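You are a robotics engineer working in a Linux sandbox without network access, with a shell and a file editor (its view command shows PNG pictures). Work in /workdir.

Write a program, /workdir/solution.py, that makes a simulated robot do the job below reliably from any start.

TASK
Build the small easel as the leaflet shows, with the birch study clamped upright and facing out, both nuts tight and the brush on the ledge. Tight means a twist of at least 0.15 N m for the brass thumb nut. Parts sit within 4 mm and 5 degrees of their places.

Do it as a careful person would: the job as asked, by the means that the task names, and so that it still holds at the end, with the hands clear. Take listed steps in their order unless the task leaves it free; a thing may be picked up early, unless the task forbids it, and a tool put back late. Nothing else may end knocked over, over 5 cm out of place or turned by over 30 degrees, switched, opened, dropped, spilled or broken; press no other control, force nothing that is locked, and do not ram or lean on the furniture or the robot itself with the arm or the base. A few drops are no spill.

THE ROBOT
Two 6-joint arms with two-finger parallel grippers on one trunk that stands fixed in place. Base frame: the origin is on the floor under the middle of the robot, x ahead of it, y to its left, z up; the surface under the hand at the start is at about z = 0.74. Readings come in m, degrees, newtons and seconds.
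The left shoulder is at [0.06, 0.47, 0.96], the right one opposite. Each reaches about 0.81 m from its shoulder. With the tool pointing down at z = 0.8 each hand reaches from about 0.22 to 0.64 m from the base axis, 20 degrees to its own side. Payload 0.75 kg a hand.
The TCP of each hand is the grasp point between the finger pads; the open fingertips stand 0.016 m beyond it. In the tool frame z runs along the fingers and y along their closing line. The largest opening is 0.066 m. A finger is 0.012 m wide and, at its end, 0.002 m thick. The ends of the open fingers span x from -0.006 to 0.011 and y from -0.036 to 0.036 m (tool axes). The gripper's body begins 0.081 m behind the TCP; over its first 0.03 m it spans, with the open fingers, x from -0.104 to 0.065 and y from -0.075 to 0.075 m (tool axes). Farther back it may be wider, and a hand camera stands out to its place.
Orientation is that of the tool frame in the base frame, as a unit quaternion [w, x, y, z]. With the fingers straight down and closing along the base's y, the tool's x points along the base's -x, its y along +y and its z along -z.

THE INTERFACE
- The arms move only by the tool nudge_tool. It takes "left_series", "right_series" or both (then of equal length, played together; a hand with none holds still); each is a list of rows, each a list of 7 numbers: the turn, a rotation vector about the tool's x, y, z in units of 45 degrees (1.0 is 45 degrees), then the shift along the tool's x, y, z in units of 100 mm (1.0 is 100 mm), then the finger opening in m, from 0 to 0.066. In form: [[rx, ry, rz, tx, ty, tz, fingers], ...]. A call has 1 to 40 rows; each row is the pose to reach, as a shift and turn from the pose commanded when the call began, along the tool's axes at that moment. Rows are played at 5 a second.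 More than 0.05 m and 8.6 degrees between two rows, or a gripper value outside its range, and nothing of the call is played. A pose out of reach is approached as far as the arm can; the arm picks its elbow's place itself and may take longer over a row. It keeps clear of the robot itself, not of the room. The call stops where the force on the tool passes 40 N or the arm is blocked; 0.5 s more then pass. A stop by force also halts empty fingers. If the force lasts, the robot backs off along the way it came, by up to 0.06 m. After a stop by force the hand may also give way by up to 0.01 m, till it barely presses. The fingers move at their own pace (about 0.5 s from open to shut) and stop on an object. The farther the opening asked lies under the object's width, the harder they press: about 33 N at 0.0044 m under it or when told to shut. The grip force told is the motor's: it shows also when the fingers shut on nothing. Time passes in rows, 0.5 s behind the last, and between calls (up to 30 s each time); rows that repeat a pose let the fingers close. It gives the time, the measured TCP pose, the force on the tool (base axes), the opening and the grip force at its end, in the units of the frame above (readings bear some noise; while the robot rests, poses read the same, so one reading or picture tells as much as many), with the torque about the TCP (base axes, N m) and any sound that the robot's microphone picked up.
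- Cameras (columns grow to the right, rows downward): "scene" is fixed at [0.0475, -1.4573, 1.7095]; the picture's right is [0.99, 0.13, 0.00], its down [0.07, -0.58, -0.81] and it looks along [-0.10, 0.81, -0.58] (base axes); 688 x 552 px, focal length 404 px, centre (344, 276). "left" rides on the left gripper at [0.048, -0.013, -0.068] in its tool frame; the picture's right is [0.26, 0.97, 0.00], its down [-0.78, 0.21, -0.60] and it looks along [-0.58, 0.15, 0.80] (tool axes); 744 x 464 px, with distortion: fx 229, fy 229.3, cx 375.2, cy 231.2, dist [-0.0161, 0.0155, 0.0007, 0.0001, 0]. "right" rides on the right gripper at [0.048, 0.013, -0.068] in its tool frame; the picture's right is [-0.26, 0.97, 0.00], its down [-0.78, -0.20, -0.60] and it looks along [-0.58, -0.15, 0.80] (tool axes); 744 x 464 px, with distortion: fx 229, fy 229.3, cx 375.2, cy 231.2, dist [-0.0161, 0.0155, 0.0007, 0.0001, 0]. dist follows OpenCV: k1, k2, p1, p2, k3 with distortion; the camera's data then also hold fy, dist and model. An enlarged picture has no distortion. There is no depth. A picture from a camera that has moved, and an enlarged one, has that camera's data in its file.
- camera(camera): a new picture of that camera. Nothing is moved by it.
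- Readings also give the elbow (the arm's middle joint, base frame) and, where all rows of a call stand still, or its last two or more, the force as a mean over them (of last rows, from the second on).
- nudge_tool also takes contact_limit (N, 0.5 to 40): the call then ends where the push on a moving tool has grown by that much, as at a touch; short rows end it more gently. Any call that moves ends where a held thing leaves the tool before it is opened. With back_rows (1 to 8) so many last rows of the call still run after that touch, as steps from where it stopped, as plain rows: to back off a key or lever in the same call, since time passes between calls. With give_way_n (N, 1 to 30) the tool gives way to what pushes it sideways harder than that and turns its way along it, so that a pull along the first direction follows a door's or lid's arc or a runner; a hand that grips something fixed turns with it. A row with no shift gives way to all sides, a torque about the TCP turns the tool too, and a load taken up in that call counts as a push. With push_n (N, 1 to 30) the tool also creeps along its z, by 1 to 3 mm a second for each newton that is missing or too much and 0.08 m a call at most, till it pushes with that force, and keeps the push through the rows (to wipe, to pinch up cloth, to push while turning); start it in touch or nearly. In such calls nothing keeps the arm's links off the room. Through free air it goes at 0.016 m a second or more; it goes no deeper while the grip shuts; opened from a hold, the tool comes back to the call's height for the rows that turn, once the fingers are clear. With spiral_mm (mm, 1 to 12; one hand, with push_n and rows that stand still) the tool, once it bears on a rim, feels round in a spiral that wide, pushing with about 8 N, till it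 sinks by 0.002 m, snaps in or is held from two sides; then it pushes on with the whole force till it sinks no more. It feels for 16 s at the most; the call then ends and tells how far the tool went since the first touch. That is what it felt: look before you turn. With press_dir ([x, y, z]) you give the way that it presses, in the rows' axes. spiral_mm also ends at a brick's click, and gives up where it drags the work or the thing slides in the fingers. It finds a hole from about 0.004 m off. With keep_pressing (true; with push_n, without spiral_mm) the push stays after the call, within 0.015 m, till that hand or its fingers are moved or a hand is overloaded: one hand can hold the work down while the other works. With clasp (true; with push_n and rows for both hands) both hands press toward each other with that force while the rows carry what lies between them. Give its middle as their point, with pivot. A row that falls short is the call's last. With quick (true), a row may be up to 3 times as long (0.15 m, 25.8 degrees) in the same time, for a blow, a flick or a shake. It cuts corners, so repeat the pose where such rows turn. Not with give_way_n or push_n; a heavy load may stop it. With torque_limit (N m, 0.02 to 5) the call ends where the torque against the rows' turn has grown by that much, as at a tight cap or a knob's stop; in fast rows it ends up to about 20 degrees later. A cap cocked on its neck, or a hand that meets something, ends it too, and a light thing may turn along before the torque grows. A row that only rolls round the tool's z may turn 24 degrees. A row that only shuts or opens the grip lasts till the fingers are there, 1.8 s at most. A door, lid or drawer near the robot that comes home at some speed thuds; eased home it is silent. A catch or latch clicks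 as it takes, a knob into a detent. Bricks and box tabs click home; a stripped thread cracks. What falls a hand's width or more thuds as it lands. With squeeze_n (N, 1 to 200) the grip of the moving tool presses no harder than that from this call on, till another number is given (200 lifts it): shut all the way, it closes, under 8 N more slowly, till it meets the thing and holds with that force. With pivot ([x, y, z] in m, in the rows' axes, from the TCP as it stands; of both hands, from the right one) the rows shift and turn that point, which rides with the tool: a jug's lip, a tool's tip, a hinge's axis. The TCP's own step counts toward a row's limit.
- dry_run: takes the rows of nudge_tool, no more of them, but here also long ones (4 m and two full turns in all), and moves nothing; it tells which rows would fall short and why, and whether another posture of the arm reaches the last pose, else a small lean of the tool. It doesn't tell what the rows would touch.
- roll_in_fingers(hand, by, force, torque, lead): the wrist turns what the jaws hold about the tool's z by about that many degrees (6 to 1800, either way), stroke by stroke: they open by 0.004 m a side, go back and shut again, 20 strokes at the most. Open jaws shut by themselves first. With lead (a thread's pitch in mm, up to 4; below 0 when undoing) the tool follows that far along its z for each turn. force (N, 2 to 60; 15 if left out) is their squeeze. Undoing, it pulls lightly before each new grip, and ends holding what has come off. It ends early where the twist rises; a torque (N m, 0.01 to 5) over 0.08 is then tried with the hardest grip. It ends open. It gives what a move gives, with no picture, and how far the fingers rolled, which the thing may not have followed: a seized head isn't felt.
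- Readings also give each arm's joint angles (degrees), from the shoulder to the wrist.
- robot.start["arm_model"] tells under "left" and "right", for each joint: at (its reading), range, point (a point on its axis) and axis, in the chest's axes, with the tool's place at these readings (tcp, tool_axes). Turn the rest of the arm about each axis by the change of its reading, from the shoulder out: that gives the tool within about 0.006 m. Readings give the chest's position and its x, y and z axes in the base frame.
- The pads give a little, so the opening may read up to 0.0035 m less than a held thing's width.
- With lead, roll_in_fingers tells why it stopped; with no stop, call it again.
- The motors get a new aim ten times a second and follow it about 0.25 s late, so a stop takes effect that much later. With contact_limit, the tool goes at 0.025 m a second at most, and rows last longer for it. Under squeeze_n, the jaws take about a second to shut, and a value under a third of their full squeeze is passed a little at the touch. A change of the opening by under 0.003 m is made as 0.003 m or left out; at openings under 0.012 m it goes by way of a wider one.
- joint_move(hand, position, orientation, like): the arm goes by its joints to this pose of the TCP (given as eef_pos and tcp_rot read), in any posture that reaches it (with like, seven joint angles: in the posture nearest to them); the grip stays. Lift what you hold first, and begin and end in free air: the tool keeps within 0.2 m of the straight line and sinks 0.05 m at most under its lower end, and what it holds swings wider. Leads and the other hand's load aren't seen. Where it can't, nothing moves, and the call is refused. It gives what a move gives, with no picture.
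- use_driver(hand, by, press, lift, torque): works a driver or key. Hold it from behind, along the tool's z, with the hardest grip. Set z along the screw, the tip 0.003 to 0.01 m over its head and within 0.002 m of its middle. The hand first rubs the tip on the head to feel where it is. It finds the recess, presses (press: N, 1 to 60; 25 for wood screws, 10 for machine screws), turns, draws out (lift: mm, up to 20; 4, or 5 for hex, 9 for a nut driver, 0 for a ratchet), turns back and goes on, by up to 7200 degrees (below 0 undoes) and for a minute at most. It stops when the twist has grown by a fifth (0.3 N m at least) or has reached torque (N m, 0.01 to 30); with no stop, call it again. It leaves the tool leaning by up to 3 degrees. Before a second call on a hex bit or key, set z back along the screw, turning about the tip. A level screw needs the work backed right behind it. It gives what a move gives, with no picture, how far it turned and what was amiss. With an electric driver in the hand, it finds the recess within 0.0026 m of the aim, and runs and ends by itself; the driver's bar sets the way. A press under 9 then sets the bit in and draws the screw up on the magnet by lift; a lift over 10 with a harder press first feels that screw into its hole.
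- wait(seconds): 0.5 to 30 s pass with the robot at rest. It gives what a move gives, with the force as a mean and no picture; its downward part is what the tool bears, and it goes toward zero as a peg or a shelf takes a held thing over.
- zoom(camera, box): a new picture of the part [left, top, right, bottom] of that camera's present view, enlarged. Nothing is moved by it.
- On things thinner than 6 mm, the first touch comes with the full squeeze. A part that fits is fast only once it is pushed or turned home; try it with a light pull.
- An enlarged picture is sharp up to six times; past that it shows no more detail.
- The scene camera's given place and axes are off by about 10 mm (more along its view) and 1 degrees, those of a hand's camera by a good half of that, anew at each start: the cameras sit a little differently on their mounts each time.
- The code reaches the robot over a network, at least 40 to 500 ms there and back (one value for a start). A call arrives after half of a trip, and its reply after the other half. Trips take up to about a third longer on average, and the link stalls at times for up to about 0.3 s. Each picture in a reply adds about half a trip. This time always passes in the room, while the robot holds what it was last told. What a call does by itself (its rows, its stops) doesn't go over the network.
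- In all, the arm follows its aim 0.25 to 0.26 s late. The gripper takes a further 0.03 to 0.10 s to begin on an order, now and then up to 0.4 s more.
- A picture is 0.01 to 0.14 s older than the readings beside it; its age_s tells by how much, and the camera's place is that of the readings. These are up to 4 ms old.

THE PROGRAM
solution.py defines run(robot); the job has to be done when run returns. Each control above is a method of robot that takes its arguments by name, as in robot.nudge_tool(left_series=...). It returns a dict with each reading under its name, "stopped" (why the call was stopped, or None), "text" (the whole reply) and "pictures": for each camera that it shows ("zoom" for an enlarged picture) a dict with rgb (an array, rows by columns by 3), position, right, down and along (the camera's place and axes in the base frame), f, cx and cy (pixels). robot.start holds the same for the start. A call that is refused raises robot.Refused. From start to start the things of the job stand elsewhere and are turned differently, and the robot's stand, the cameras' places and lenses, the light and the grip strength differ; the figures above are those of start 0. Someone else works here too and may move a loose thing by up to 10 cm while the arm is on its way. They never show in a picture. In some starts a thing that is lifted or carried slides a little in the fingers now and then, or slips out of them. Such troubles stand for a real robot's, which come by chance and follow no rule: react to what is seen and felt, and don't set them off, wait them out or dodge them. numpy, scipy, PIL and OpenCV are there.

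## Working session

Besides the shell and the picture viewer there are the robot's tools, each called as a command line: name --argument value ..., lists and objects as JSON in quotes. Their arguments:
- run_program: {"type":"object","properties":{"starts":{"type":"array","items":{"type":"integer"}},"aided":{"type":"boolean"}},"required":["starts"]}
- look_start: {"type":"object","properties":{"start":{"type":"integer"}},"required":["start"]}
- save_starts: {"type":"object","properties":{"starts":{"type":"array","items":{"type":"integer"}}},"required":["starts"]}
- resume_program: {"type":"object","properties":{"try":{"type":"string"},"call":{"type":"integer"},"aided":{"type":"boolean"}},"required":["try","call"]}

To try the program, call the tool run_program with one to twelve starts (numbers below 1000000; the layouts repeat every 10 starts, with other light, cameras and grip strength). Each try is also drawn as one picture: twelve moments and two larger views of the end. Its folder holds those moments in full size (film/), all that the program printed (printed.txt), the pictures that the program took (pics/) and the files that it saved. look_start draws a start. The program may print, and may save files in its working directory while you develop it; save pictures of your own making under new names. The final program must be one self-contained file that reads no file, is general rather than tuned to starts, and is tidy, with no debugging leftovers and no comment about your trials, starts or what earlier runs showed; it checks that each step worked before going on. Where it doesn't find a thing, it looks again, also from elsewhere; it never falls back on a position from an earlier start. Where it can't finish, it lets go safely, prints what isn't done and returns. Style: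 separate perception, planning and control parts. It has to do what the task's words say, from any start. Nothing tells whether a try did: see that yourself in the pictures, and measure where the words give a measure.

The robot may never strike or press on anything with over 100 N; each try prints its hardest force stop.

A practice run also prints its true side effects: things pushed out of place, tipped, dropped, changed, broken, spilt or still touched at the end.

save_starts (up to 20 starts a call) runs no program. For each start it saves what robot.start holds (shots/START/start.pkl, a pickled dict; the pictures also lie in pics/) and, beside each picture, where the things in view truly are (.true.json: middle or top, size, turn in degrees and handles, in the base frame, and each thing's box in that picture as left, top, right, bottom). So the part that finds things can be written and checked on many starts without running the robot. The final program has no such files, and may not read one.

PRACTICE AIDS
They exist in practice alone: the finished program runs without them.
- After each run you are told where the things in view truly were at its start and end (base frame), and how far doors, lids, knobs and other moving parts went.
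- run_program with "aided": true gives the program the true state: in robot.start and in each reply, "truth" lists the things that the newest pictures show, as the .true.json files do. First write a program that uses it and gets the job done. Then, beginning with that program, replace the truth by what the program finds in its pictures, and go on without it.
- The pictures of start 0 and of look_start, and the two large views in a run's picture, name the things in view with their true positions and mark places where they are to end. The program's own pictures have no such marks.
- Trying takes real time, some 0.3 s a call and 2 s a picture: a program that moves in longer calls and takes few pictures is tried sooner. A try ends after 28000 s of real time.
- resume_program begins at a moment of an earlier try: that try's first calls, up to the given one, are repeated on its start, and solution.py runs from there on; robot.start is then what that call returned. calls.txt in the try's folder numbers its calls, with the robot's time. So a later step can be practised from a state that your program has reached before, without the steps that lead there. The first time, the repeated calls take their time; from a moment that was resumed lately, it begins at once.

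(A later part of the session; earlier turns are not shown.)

```bash
cd /workdir && wc -l src/*.py && cat src/p_job.py src/oa_dragging.py
```

```text
   135 src/a_geometry.py
   133 src/b_shape.py
   185 src/c_parts.py
    82 src/d_linkage.py
   223 src/e_edges.py
   138 src/f_tracker.py
   108 src/g_finder.py
   246 src/h_eyes.py
   164 src/i_space.py
   133 src/j_grasps.py
   415 src/k_planner.py
   194 src/m_arm.py
   214 src/n_skills.py
   111 src/o_seating.py
    78 src/oa_dragging.py
   104 src/ob_screwing.py
   265 src/p_job.py
  2928 total
# ============================================================================
# THE JOB
# ============================================================================


class Job(Handling):
    def __init__(self, robot):
        super().__init__(robot)
        self.tight = set()

    # ---- trying till it works

    @contextlib.contextmanager
    def attempt(self, action):
        """Tells the planner whether an action worked."""
        self.planner.setbacks[action] += 1
        yield
        self.planner.setbacks.clear()

    def recover(self):
        """Frees the hands that carry nothing, and makes sure of where the easel stands and how the other hands hold their parts."""
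        for side, arm in self.arms.items():
            name = self.tracker.held(side)
            if name and not arm.holds():
                self.tracker.forget(name)
            if arm.fingers == 0 and not self.tracker.held(side):
                self.let_go(side)
        if self.tracker.knows("base") and not (any(self.sight(side, "base") for side in SIDES) or self.visit("base")):
            self.tracker.forget("base")
        self.find(["base"])
        for side in filter(self.tracker.held, SIDES):
            with contextlib.suppress(Trouble):
                self.check_hold(side, self.tracker.held(side))

    def persist(self, what, done, step, tries=24):
        troubled, searches = False, 0
        for _ in range(tries):
            try:
                if troubled:
                    self.recover()
                troubled = False
                if done():
                    return
                step()
            except (Trouble, self.robot.Refused) as trouble:
                troubled, searches = True, searches + isinstance(trouble, Missing)
                if searches > 3:
                    raise
                print("Trying again:", trouble)
        if troubled or not done():
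            raise Trouble(what)

    # ---- fitting parts

    def seat(self, side, name, step):
        tracker, seating = self.tracker, Seating(self, name, step.place)
        self.planner.tried[name].append(seating.tool(0))
        seating.run()
        if kind(name) == "nut":
            tracker.attach(name, "base")
            return
        self.let_go(side)
        tracker.add(name, "base", inv(tracker.place("base")) @ seating.place(0), shape_of(name).spread(1.5, 1.2))
        if not [watcher for watcher in SIDES if self.sight(watcher, name)] or self.planner.progress(name) != "seated":
            self.locate(name)
        if self.planner.progress(name) != "seated":
            tracker.attach(name, "room")
            raise Trouble(f"the {name} does not sit in its place")

    def advance(self, name, steps=None):
        """Takes one step with a part towards its seat."""
        self.find(["base", name])
        held, progress = self.tracker.parent[name] in SIDES, self.planner.progress(name)
        if progress == "seated" and not held:
            return self.tracker.attach(name, "base")
        plan = self.planner.next_step(name, steps) if held else self.planner.first_step(name, steps)
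        if not plan:
            self.planner.setbacks["no way"] += 1
            if not held:
                self.locate(name)
                self.eyes.rest(name)
            raise Trouble(f"there is no way to handle the {name}")
        side, grasp, step = plan
        with self.attempt(step.action if held else "pick up"):
            if held:
                {"seat": self.seat, "hand over": self.hand_over, "lay": self.lay}[step.action](side, name, step)
            else:
                (self.take if progress == "entered" else self.pick_up)(side, name, grasp)

    def fitted(self, name):
        return self.tracker.parent.get(name) == "base"

    def fit(self, name):
        self.eyes.doubt(name)
        self.persist(f"the {name} is not fitted", lambda: self.fitted(name), lambda: self.advance(name))

    def screw_on(self, name):
        def step():
            if not any(map(self.tracker.held, SIDES)):
                self.easel_to_station(1.6)
            if self.fitted(name):
                Screwing(self, name).run()
                self.tight.add(name)
            else:
                self.advance(name)

        self.persist(f"the {name} is not tight", lambda: name in self.tight, step, 28)

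    def make_handy(self, name):
        """Moves a nut that the finished frame would put out of reach."""
        later, lane = self.planner.foresee()

        def allowed(places, gap=0.025):
            clear = Obstacles([(SHAPES["base"], place) for place in lane[::3]]).gaps_of(shape_of(name), places) > gap
            return clear & later.handy(name, places)

        def done():
            place = self.tracker.parent.get(name) == "room" and self.tracker.place(name)
            return np.any(place) and place[2, 2] > 0.97 and allowed(place[None], 0.005)[0]

        steps = functools.partial(self.planner.lay_aside, allowed=allowed), *self.planner.ways_down()
        with contextlib.suppress(Trouble):
            if not done():
                self.locate(name)
        with contextlib.suppress(Trouble):
            self.persist(f"the {name} is not put by", done, lambda: self.advance(name, steps), 8)
        self.put_down()

    def put_down(self):
        """Lays down what the hands hold."""
        for name in filter(None, [self.tracker.held(side) for side in SIDES]):
            self.persist(f"the {name} cannot be put down", lambda: self.tracker.parent.get(name) not in SIDES,
                         lambda: self.advance(name, self.planner.ways_down()), 5)

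    # ---- dragging

    def drag(self, name, places, tolerance):
        """Drags a part through as many of some poses (in the axes of what bears it) as one grasp allows."""
        tracker = self.tracker
        bearer = tracker.parent[name]
        plan = self.planner.grasp_along(name, tracker.place(bearer) @ places)
        if not plan:
            self.planner.setbacks["no way"] += 1
            raise Trouble(f"there is no way to drag the {name}")
        side, grasp, count = plan
        with self.attempt("drag"):
            self.close_on(side, name, grasp)
            busy = [tracker.place(bearer) @ place @ grasp.poses[0] for place in places[count - 1::-3]]
            focus = middle_of(name, tracker.place(bearer) @ places[count // 2]) + 0.05 * EZ * (name == "base")
            self.watch(OTHER[side], focus, ["base", "study"], busy + [busy[0] @ shift(z=-STAND_OFF)], distances=(0.25, 0.45), elevations=(20, 65))
            dragging = Dragging(self, side, name)
            dragging.along(places[:count], tolerance if count == len(places) else DRAGS[name].stage / 3)
            self.let_go(side)
            dragging.inspect()

    def mark_home(self):
        """Notes where the easel stands before anything is dragged."""
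        self.tracker.add("home", "base", np.eye(4), spread(0.01, 0.01))
        self.tracker.attach("home", "room")

    def centre_study(self, tolerance=0.0018):
        """Slides the study along the ledge till it is in front of the mast. Till its leading edge has passed
        the far upright, it is held off the posts by a turn about the near one."""
        tracker, seat, pivot = self.tracker, SOCKETS @ FITTINGS_OF["study"].seats[0], shift(y=-POST_GAP)

        def done():
            tracker.loosen("study", SHAPES["study"].spread((0.5, 2, 0.3), 0.3))
            if not self.visit("study"):
                raise Trouble("the study is not seen")
            return abs(tracker.local["study"][1, 3]) < tolerance

        def step():
            offset = tracker.local["study"][1, 3]
            ways = np.linspace(offset, 0, 2 + int(abs(offset) / 0.0028))[1:]
            held_off = seat @ pivot @ rz(1.1) @ inv(pivot)
            self.drag("study", np.array([(held_off if y < -0.01 else seat @ ry(1.7)) @ shift(y=y) for y in ways]), 0.0012)

        self.persist("the study is not in the middle", done, step, 8)

    def easel_to_station(self, content=0.4):
        """Drags the easel to where an arm can get right above its studs, or as near as the board allows.
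        With each try, it is content with more strain."""
        tracker, planner, bounds = self.tracker, self.planner, itertools.count(content, 0.35)

        def done():
            cost = planner.nut_costs(tracker.place("base")[None])[0]
            return cost < next(bounds) or cost < 5 and len(planner.lane(tracker.place("home"), planner.nut_costs)) < 3

        def step():
            lane = planner.lane(tracker.place("home"), planner.nut_costs)
            self.drag("base", lane[len(lane) > 1:], 0.006)

        self.persist("the studs are out of reach", done, step, 8)

    def easel_home(self):
        """Drags the easel back to where it stood. With each try, it is content with being further off."""
        tracker, bounds = self.tracker, itertools.count(0.001, 0.003)

        def done():
            far, turned = apart(tracker.place("base"), tracker.place("home"))
            return far < max(next(bounds), 0.004) and turned < 4.5

        def step():
            home = tracker.place("home")
            lane = self.planner.lane(home, lambda places: 500 * np.linalg.norm((places - home)[:, :3, 3], axis=1))
            self.drag("base", lane[len(lane) > 1:], 0.0025)

        if tracker.knows("home"):
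            self.persist("the easel is not back in its place", done, step, 8)

    def try_to(self, step, *arguments):
        """Does a step on which the later ones do not depend."""
        try:
            step(*arguments)
        except Trouble as trouble:
            print("Not done:", trouble)
            self.recover()

    # ---- the order of things

    def prepare(self):
        for side in SIDES:
            self.calibrate(side)
        for side in SIDES:
            self.eyes.survey(side, [])
        self.find(["base", *LOOSE_PARTS])

    def withdraw(self):
        for side in SIDES + SIDES[:1]:
            self.park(side)

    def steps(self):
        yield self.prepare
        for name in NUTS:
            yield functools.partial(self.make_handy, name)
        for name in FRAME:
            yield functools.partial(self.fit, name)
            if name == "study":
                yield self.mark_home
                yield self.centre_study
        yield self.easel_to_station
        for name in NUTS:
            yield functools.partial(self.screw_on, name)
        yield functools.partial(self.try_to, self.easel_home)
        yield functools.partial(self.try_to, self.centre_study, 0.0026)
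        yield functools.partial(self.fit, "brush")
        yield self.withdraw

    def give_up(self):
        """Leaves things as safe and tidy as it can, and tells what is missing."""
        for step in (self.recover, self.put_down, self.easel_home, self.withdraw):
            with contextlib.suppress(Trouble, self.robot.Refused):
                step()
        missing = [name for name in (*FRAME, "brush") if not self.fitted(name)] + [name for name in NUTS if name not in self.tight]
        print("Not in place or not tight:", ", ".join(missing) or "nothing")


def run(robot):
    job = Job(robot)
    try:
        for step in job.steps():
            step()
    except (Trouble, robot.Refused) as trouble:
        print("Not done:", trouble)
        job.give_up()
# ============================================================================
# CONTROL 4: dragging a part that stays on what bears it
# ============================================================================

# pulls: the usual and the hardest pull in newtons. stage: the longest way between two looks.
# turns: how far the hand may turn about the room's axes to steer the part. follows: the share of that turn which the part takes.
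Drag = collections.namedtuple("Drag", "pulls stage turns follows")
DRAGS = {"base": Drag((6.5, 14), 0.035, np.array([0, 0, 20]), 0.7), "study": Drag((1.5, 3.5), 0.009, np.array([0, 3, 4]), 0.3)}
WEDGE = 12


class Dragging:
    """Pulls a pinched part along in short stages. It learns how hard the part drags, since the soft arm gives way to that."""

    def __init__(self, handling, side, name):
        self.handling, self.tracker, self.side, self.name = handling, handling.tracker, side, name
        self.arm, self.drag, self.bearer = handling.arms[side], DRAGS[name], handling.tracker.parent[name]
        self.first, self.start, self.friction = self.arm.tool(), self.tracker.place(name), self.drag.pulls[0]

    def pinch(self):
        return apply(self.arm.tool(), PINCH)

    def wrist(self):
        return turn_of(self.arm.tool() @ inv(self.first))

    def steered(self, wanted):
        """The hand's turn that turns the part on. A hand that is further than WEDGE ahead of the part would twist off it."""
        taken = turn_of(self.tracker.place(self.name) @ inv(self.start))
        wrist = np.clip(self.wrist() + np.clip(wanted, -6, 6), taken - WEDGE, taken + WEDGE)
        return np.clip(wrist, -self.drag.turns, self.drag.turns)

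    def pull(self, step, wrist):
        """Shifts the pinch by a level step, and brings the hand to a turn."""
        tracker, arm, before, turned = self.tracker, self.arm, self.pinch(), self.wrist()
        goal, direction = np.r_[(before + step)[:2], apply(self.first, PINCH)[2]], unit(step)
        if not arm.line(pose(turn(wrist) @ self.first, goal) @ shift(*-PINCH), 1.5 * CREEP, free=False, force=self.friction * direction):
            raise Trouble(f"the {self.name} is stuck")
        short, angles = (goal - self.pinch()) @ direction, tracker.angles(self.side)
        give = np.radians(arm.give(angles, direction)) @ (arm.tool()[:3, :3] @ ARM.jacobian(angles)[:3]).T
        self.friction = np.clip(self.friction + 0.6 * short / (give @ direction), 0, self.drag.pulls[1])
        went = shift(*((self.pinch() - before) * [1, 1, 0]))
        went = went @ shift(*before) @ turn(self.drag.follows * (self.wrist() - turned) * (self.drag.turns > 0)) @ shift(*-before)
        tracker.local[self.name] = inv(tracker.place(self.bearer)) @ went @ tracker.place(self.name)
        carry = adjoint(inv(tracker.place(self.name)) @ shift(*self.pinch()))
        tracker.loosen(self.name, carry @ spread((1, 1, 0.4), (0.3, 0.3, 0.7 + 50 * np.linalg.norm(step))) @ carry.T)

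    def inspect(self):
        eyes, names, seen = self.handling.eyes, ["base", "study"], set()
        for side in (OTHER[self.side], self.side):
            seen |= eyes.look(side, names, np.vstack([eyes.whole(name, 0.02) for name in names]), set(names) - seen)
        if self.name not in seen:
            raise Trouble(f"the {self.name} is out of sight")

    def towards(self, goal):
        """One stage towards a pose of the part. If the part stays where it is, the next pull is harder; after the hardest, it is drawn back."""
        tracker, (usual, hardest) = self.tracker, self.drag.pulls
        before, friction, move = tracker.local[self.name], self.friction, tracker.place(self.bearer) @ goal @ inv(tracker.place(self.name))
        step, wrist = (apply(move, self.pinch()) - self.pinch()) * [1, 1, 0], self.steered(turn_of(move))
        length = min(np.linalg.norm(step), self.drag.stage)
        self.pull(length * unit(step), wrist)
        self.inspect()
        went = apart(before, tracker.local[self.name])[0]
        if went < 0.3 * length:
            self.friction = min(max(self.friction, friction + (hardest - usual) / 6), hardest)
            if friction == hardest and went < 0.15 * length and length > 0.5 * self.drag.stage:
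                self.friction = usual
                self.pull(-0.008 * unit(step), wrist)
                raise Trouble(f"the {self.name} does not slide")

    def along(self, places, tolerance):
        """Drags the part through closely spaced poses, in the axes of what bears it, till it is within tolerance of the last."""
        for _ in range(len(places) // 3 + 7):
            ways = np.linalg.norm((places - self.tracker.local[self.name])[:, :2, 3], axis=1)
            if ways[-1] < tolerance:
                return
            self.towards(places[min(ways.argmin() + 3, len(places) - 1)])
```

```bash
cd /workdir && cat src/n_skills.py src/i_space.py
```

```text
# ============================================================================
# CONTROL 2: moving about, looking, and handling a part
# ============================================================================


class Handling:
    def __init__(self, robot):
        self.robot, self.tracker = robot, Tracker(np.round(robot.start["chest position"], 3))
        self.arms = {side: Arm(robot, self.tracker, side) for side in SIDES}
        for side in SIDES:
            self.arms[side].partner = self.arms[OTHER[side]]
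        self.eyes, self.planner = Eyes(robot, self.tracker), Planner(self.tracker)

    # ---- moving about

    def drive(self, side, goals, gap=-0.002):
        """Goes to the first of some postures that has a gap round it and a free way to it. Tells whether there was one."""
        for goal in goals:
            route = np.isfinite(goal).all() and self.planner.route(side, goal, gap)
            if route:
                if not self.arms[side].follow(route[0], np.interp(route[1], (0.005, FAR), (SLOW, FAST))):
                    raise Trouble(f"the {side} arm was stopped on its way")
                return True
        return False

    def park(self, side):
        return self.drive(side, self.arms[side].solve(RESTING[side]))

    def travel(self, side, tools):
        """Goes to the first of some poses of the tool that it can, with an idle other arm sent home if that stands in the way."""
        goals, idle = self.arms[side].solve(np.array(tools)), not self.tracker.held(OTHER[side])
        if not (self.drive(side, goals) or idle and self.park(OTHER[side]) and self.drive(side, goals)):
            raise Trouble(f"the {side} arm has no free way")

    def make_way(self, side, tools):
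        """Sends the other arm home if it stands near some poses of this one."""
        postures = self.arms[side].solve(np.array(tools))
        space = self.planner.space(side, self.planner.arm(OTHER[side]))
        if space.gaps(postures[np.isfinite(postures).all(axis=1)], FULLY_OPEN).min(initial=FAR) < 0.025:
            self.park(OTHER[side])

    # ---- looking

    def watch(self, side, focus, names=(), busy=(), **options):
        """Brings a camera to where it sees the named parts near a focus, clear of some poses (busy) of the other tool."""
        subjects = [(shape_of(name), self.tracker.place(name)) for name in names]
        postures = [self.arms[OTHER[side]].solve(tool) for tool in busy]
        bodies = [body for angles in postures if np.isfinite(angles).all() for body in self.planner.arm(OTHER[side], angles)]
        return self.drive(side, self.planner.view(side, focus, subjects, busy=bodies, **options)[:5])

    def calibrate(self, side):
        self.arms[side].anchor()
        for opening in (0.03, FULLY_OPEN):
            self.arms[side].grip(opening)
            self.eyes.calibrate(side)

    def find(self, names):
        """Looks over the board, each time where it has been seen least, till the named parts are known."""
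        tracker, eyes = self.tracker, self.eyes
        grid = np.stack(np.meshgrid(*(np.arange(-half, half + 0.01, 0.025) for half in BOARD_HALF + 0.025), [0.01]), -1).reshape(-1, 3)
        wants, lookers = np.ones(len(grid)), [side for side in SIDES if not tracker.held(side)]
        for count in range(16):
            missing = [name for name in names if not tracker.knows(name)]
            if not missing:
                return
            points, views = apply(tracker.place("board") if tracker.knows("board") else IN_FRONT, grid), {}
            for side in lookers:
                if self.arms[side].fingers < FULLY_OPEN:
                    self.arms[side].grip(FULLY_OPEN)
                views[side] = self.planner.overview(side, points, wants, functools.partial(eyes.shown, side, eyes.covered(side, own=True)))
            side = max(views, key=lambda side: views[side][1])
            if self.drive(side, views[side][0][:2]) or self.park(OTHER[side]) and self.drive(side, views[side][0]):
                wants[eyes.shown(side, eyes.covered(side), apply(inv(tracker.place(side + " camera")), points))] *= 0.15
                for hint in eyes.survey(side, missing, thorough=count > 7):
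                    near = np.linalg.norm(points[:, None, :2] - hint[::5, :2], axis=2).min(axis=1) < 0.04
                    wants[near] = 30 * np.median(wants) / max(1, near.sum()) ** 0.5
        missing = [name for name in names if not tracker.knows(name)]
        if missing:
            raise Missing("cannot find: " + ", ".join(missing))

    def sight(self, side, name):
        """Measures a part from where the camera is. Tells whether it was seen."""
        return name in self.eyes.look(side, [name], self.eyes.whole(name), [name])

    def visit(self, name):
        """Measures a part from a good viewpoint. Tells whether it was seen."""
        middle, near = middle_of(name, self.tracker.place(name)), 0.1 + 0.3 * shape_of(name).size.max()
        sides = sorted(SIDES, key=lambda side: abs(SHOULDERS[side][1, 3] - middle[1]))
        return any(self.watch(side, middle, [name], distances=(near, 0.33), elevations=(20, 85)) and self.sight(side, name)
                   for side in sides if not self.tracker.held(side))

    def locate(self, name):
        """The same, but a part that is not there is forgotten."""
        self.eyes.doubt(name)
        if not self.visit(name):
            self.tracker.forget(name)
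            raise Trouble(f"the {name} is not where it was")

    def check_hold(self, side, name):
        """Measures a held part, with the other hand's camera if its own does not show it."""
        other, views = OTHER[side], []
        if self.sight(side, name):
            return
        for _ in range(3):
            self.watch(other, middle_of(name, self.tracker.place(name)), [name], distances=(0.18, 0.42), used=views)
            views.append(self.tracker.place(other + " camera")[:3, 3])
            if name in self.eyes.look(other, [name], self.eyes.whole(name, 0.03), [name]):
                return
        raise Trouble(f"the {name} is not seen in the fingers")

    # ---- taking and letting go

    def reach_for(self, side, name, grasp):
        """Brings the open fingers round a part, measuring it on the way."""
        tracker, arm, planned, opening = self.tracker, self.arms[side], self.tracker.place(name), grasp.openings[0]
        parent = tracker.parent[name]

        def target(back):
            return tracker.place(name) @ grasp.poses[0] @ shift(z=-back)

        def look_from(back):
            arm.settle(target(back), 0.004 if back > 0.03 else 0.002)
            if not self.sight(side, name) and parent == "room" and name != "base" and back > 0.03:
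                self.locate(name)
                raise Trouble(f"the {name} does not show from the hand")
            if np.linalg.norm(apply(tracker.place(name) - planned, grasp.poses[0][:3, 3])) > (0.015 if parent == "room" else 0.03):
                raise Trouble(f"the {name} has moved")

        if parent not in SIDES:
            self.make_way(side, [target(0), target(STAND_OFF), shift(z=LIFT) @ target(0)])
        if arm.fingers > opening + 0.003:
            arm.grip(opening)
        far = max(self.planner.stand_off(side, target(0), opening), 0.08 * (parent in SIDES))
        near = min(far, STAND_OFF)
        self.travel(side, [target(far), target(near)])
        arm.grip(opening)
        if apart(arm.tool(), target(0))[0] > near + 0.02:
            look_from(far)
        look_from(near)
        arm.settle(target(near), 0.004, loose=target(0)[:3, 2])
        look_from(0.02)
        if arm.settle(target(0.02), 0.002) > 0.005 or arm.settle(target(0), 0.0015) > 0.004:
            self.let_go(side, opening)
            raise Trouble(f"the fingers do not get round the {name}")

    def close_on(self, side, name, grasp):
        self.reach_for(side, name, grasp)
        if not -0.0045 < self.arms[side].grip(0) - grasp.widths[0] < 0.003:
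            self.let_go(side, grasp.openings[0])
            raise Trouble(f"the fingers did not close on the {name}")

    def take(self, side, name, grasp):
        self.close_on(side, name, grasp)
        hold = hold_of(name, grasp.poses[0])
        carry = adjoint(hold @ shift(*PINCH))
        self.tracker.add(name, side, inv(hold), carry @ spread((2, 0.7, 2), (2.5, 3, 1.5)) @ carry.T)

    def let_go(self, side, opening=None):
        """Opens the fingers and draws them back. What they held stays where it is."""
        tracker, arm, name = self.tracker, self.arms[side], self.tracker.held(side)
        if arm.fingers == 0:
            arm.relax()
        if name:
            tracker.attach(name, "room")
        arm.grip(opening or opening_for(tracker.opening[side]))
        arm.line(arm.tool() @ shift(z=-self.planner.stand_off(side, arm.tool(), arm.fingers)), free=False)

    def pick_up(self, side, name, grasp):
        """Lifts a part, and sets it down again if it does not come up as it should. The study would fall over, so it stays in the hand."""
        arm, tracker = self.arms[side], self.tracker
        self.take(side, name, grasp)
        below, hold = arm.tool(), tracker.local[name]
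        try:
            if not arm.line(shift(z=LIFT) @ below):
                raise Trouble(f"the {name} did not come up")
            self.check_hold(side, name)
            if apart(tracker.local[name], hold)[1] > 20:
                raise Trouble(f"the {name} has swung in the fingers")
        except Trouble:
            if arm.holds() and name != "study":
                arm.line(below, CREEP, free=False)
                self.let_go(side)
            if not arm.holds():
                tracker.forget(name)
            raise

    def hand_over(self, side, name, step):
        self.travel(side, [step.place @ inv(self.tracker.local[name])])
        self.sight(side, name)
        self.take(OTHER[side], name, step.grasp)
        self.let_go(side)
        self.check_hold(OTHER[side], name)

    def lay(self, side, name, step):
        tracker, arm = self.tracker, self.arms[side]

        def target(height):
            return shift(z=height) @ step.place @ inv(tracker.local[name])

        self.make_way(side, [target(0), target(LIFT), target(0) @ shift(z=-STAND_OFF)])
        self.travel(side, [target(LIFT)])
        if name not in self.eyes.look(side, ["board", name], self.eyes.whole(name, 0.1), [name]):
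            self.check_hold(side, name)
        if arm.settle(target(0.012), 0.002) > BLOCKED:
            raise Trouble(f"something holds the {name} back")
        self.sight(side, name)
        arm.line(target(-0.003), CREEP, free=False)
        self.let_go(side)
        tracker.add(name, "room", flat_near(name, tracker.place(name)), shape_of(name).spread(2, 2))
        if not self.sight(side, name):
            self.locate(name)
        self.eyes.rest(name)


# ============================================================================
# PLANNING 1: keeping clear of things. A body is a shape with its pose.
# ============================================================================

PATH_GAP, WORK_GAP, FAR = 0.014, 0.0015, 0.045
LEVERS = np.array([0.6, 0.6, 0.45, 0.2, 0.25, 0.15]) * np.pi / 180
ROBOT_AND_TABLE = solid_boxes(
    ((-400, 200), span(620), (-260, -120)), ((-100, 50), span(80), (-120, 1100)), ((200, 1500), span(1500), (-320, -220)),
    *(((-40, 150), span(90, y), (-120, -75)) for y in (470, -470)))
BEYOND_BOARD = solid_boxes(
    ((230, 600), span(900), (-11, 110)), ((280, 600), span(900), (100, 300)),
    *((span(250), span(300, y), (-11, 55)) for y in (730, -730)))


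def separation(frames, halves, other_frames, other_halves):
    """For pairs of boxes a lower bound of their distance; below zero where they overlap."""
    back = np.swapaxes(frames[..., :3, :3], -1, -2)
    turned = back @ other_frames[..., :3, :3]
    offset = (back @ (other_frames[..., :3, 3:] - frames[..., :3, 3:]))
    size, mine, theirs = np.abs(turned), halves[..., :, None], other_halves[..., None, :]
    own_faces = np.abs(offset) - mine - (size * theirs).sum(axis=-1, keepdims=True)
    other_faces = np.abs((turned * offset).sum(axis=-2, keepdims=True)) - theirs - (size * mine).sum(axis=-2, keepdims=True)
    a, b = [1, 2, 0], [2, 0, 1]
    edges = np.abs(offset[..., b, :] * turned[..., a, :] - offset[..., a, :] * turned[..., b, :])
    edges -= mine[..., a, :] * size[..., b, :] + mine[..., b, :] * size[..., a, :]
    edges -= theirs[..., a] * size[..., b] + theirs[..., b] * size[..., a]
    edges = np.where(size < 0.999, edges / np.sqrt(np.maximum(1 - size ** 2, 1e-4)), -1)
    return np.maximum.reduce([part.max(axis=(-1, -2)) for part in (own_faces, other_faces, edges)])


class Obstacles:
    """The blocks of some bodies that stand still."""

    def __init__(self, bodies):
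        self.frames = np.concatenate([place @ shape.frames for shape, place in bodies])
        self.halves = np.concatenate([shape.halves for shape, _ in bodies])
        self.low, self.high = self.bounds(self.frames, self.halves)

    @staticmethod
    def bounds(frames, halves):
        extent = (np.abs(frames[..., :3, :3]) * halves[..., None, :]).sum(axis=-1)
        return frames[..., :3, 3] - extent, frames[..., :3, 3] + extent

    def gaps(self, frames, halves, far=FAR):
        """For each row of moving blocks, the least distance to an obstacle, up to far."""
        low, high = self.bounds(frames, halves)
        low, high, result = low - far, high + far, np.full(len(frames), far)
        row, fixed = np.nonzero(np.all((low.min(axis=1)[:, None] < self.high) & (high.max(axis=1)[:, None] > self.low), axis=-1))
        pair, block = np.nonzero(np.all((low[row] < self.high[fixed, None]) & (high[row] > self.low[fixed, None]), axis=-1))
        row, fixed = row[pair], fixed[pair]
        np.minimum.at(result, row, separation(frames[row, block], halves[block], self.frames[fixed], self.halves[fixed]))
        return result

    def gaps_of(self, shape, places, far=FAR):
        return self.gaps(places[:, None] @ shape.frames, shape.halves, far)

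    def hand_gaps(self, side, tools, openings, far=FAR):
        """The least distance of a hand for each of its poses."""
        hand, fingers = HANDS[side], finger_blocks(0)
        slid = np.tile(fingers.frames, (len(tools), 1, 1, 1))
        slid[..., 1, 3] += np.sign(fingers.frames[:, 1, 3]) * np.reshape(openings, (-1, 1)) / 2
        frames = np.concatenate([tools[:, None] @ hand.frames, tools[:, None] @ slid], axis=1)
        return self.gaps(frames, np.vstack([hand.halves + 0.003, fingers.halves]), far)


def arm_bodies(linkage, side, angles, opening):
    frames = linkage.frames(angles)
    return [(LINKS[1], frames[1]), (LINKS[2], frames[2]), (HANDS[side], frames[6]), (finger_blocks(round(1000 * opening)), frames[6])]


class Space:
    """The room that one arm has among some bodies. Its load is a shape with its pose in the tool's axes."""

    def __init__(self, linkage, side, bodies, load=None):
        self.linkage, self.side, self.load, self.obstacles = linkage, side, load, Obstacles(bodies)

    def gaps(self, angles, openings, far=FAR):
        """The least distance of the arm and its load for each posture."""
        openings, result = np.broadcast_to(openings, len(angles)), [np.zeros(0)]
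        for start in range(0, len(angles), 200):
            frames, around = self.linkage.frames(angles[start:start + 200]), self.obstacles
            links = np.concatenate([frames[:, k, None] @ shape.frames for k, shape in LINKS.items()], axis=1)
            sizes = np.vstack([shape.halves for shape in LINKS.values()])
            gaps = [around.hand_gaps(self.side, frames[:, 6], openings[start:start + 200], far), around.gaps(links, sizes + 0.008, far)]
            outer, outer_sizes = HANDS[self.side].frames[-1:], HANDS[self.side].halves[-1:]
            if self.load:
                shape, place = self.load
                gaps.append(around.gaps_of(shape, frames[:, 6] @ place, far))
                outer, outer_sizes = np.vstack([outer, place @ shape.frames]), np.vstack([outer_sizes, shape.halves + 0.012])
            own = separation((frames[:, 6, None] @ outer)[:, :, None], outer_sizes[:, None], links[:, None], sizes[None])
            result.append(np.minimum.reduce(gaps + [own.min(axis=(1, 2)) + 0.008]))
        return np.concatenate(result)

    def cost_along(self, lines, openings, gap, most=3000):
        """The cost of moving the tool along each line of poses: infinite where it cannot, or not with such a gap."""
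        angles = self.linkage.solve(lines)
        cost = strain(angles).max(axis=1)
        cost[np.nan_to_num(np.abs(np.diff(angles, axis=1))).max(axis=(1, 2)) > 25] = np.inf
        cost[np.argsort(cost)[most:]] = np.inf
        least, openings = np.full(len(lines), 0.01), np.broadcast_to(openings, len(lines))
        for k in range(lines.shape[1]):
            alive = np.flatnonzero(np.isfinite(cost) & (least > gap))
            least[alive] = np.minimum(least[alive], self.gaps(angles[alive, k], openings[alive], 0.01))
        return np.where(least > gap, cost + 0.002 / np.maximum(least, WORK_GAP) + 800 * np.maximum(WORK_GAP - least, 0) - 0.2, np.inf)

    def route(self, start, goal, opening, rng):
        """Closely spaced postures from start to goal with their gaps, or None."""
        ends = np.array([start, goal])
        end_gaps = self.gaps(ends, opening)

        def needed(gap, angles):
            """Near a tight end less of a gap will do."""
            return np.minimum((end_gaps - 0.0015 + 0.1 * np.maximum(np.abs(angles[:, None] - ends) @ LEVERS - 0.04, 0)).min(axis=1), gap)

        def leg(gap, a, b):
            path = np.linspace(a, b, 2 + int(np.abs(b - a) @ LEVERS / 0.014))
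            gaps = self.gaps(path, opening)
            return path, gaps, gaps - needed(gap, path)

        legs = self.search(ends, functools.partial(leg, PATH_GAP))
        for width, gap in zip((0.6, 1, 1.5, 1, 2.2), PATH_GAP * np.array([1, 1, 1, 0.6, 0.6])):
            if legs:
                break
            nodes = start + (goal - start) * np.clip(rng.uniform(-0.4, 1.4, (170, 1)), 0, 1)
            nodes += rng.normal((0, -8, 0, 0, 0, 0), (10, 12, 14, 20, 18, 20), (170, 6)) * width * rng.uniform(0.2, 1, (170, 1))
            nodes = np.vstack([np.clip(nodes, LOWEST, HIGHEST), self.retreats(ends, rng)])
            legs = self.search(np.vstack([ends, nodes[self.gaps(nodes, opening) > 1.3 * needed(gap, nodes)]]), functools.partial(leg, gap))
        return legs and tuple(np.concatenate(part) for part in zip(*legs))[:2]

    def retreats(self, ends, rng, count=70):
        """Postures in which the tool has risen or drawn back from one of the ends, without turning."""
        tools = self.linkage.tool(ends)[rng.integers(0, 2, count)]
        ways = np.where(rng.random((count, 1)) < 0.5, EZ, -tools[:, :3, 2]) + rng.normal(size=(count, 3)) * rng.choice((0, 0.5, 1.5), (count, 1))
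        tools[:, :3, 3] += unit(ways) * rng.uniform(0.02, 0.14, (count, 1))
        angles = self.linkage.solve(tools)
        return angles[np.isfinite(angles).all(axis=1)]

    @staticmethod
    def search(nodes, leg):
        """A short chain of free legs from the first node to the second, or None. Legs near a spot that was blocked grow dearer."""
        points, tried = nodes * LEVERS, {}
        squares = ((points[:, None] - points) ** 2).sum(axis=-1) + 1e-9
        lengths = np.sqrt(squares) + 0.3 * squares + 0.02
        while len(tried) < 100:
            before, chain = dijkstra(lengths, indices=1, return_predecessors=True)[1], [0]
            while chain[-1] > 1 or len(chain) == 1:
                chain.append(before[chain[-1]])
            if chain[-1] < 0:
                break
            pairs = list(zip(chain, chain[1:]))
            for a, b in pairs:
                path, _, spare = tried[a, b] = tried.get((a, b)) or leg(nodes[a], nodes[b])
                if spare.min() < 0:
                    near = ((points - path[spare.argmin()] * LEVERS) ** 2).sum(axis=1)
                    along = np.clip((squares + near[:, None] - near) / (2 * squares), 0, 1)
                    passing = (1 - along) * near[:, None] + along * near - along * (1 - along) * squares
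                    lengths += (lengths > 0) * 0.15 * np.exp(-passing / 0.04 ** 2)
                    lengths[a, b] = lengths[b, a] = 0
                    break
            else:
                return [tried[pair] for pair in pairs]
        return None
```

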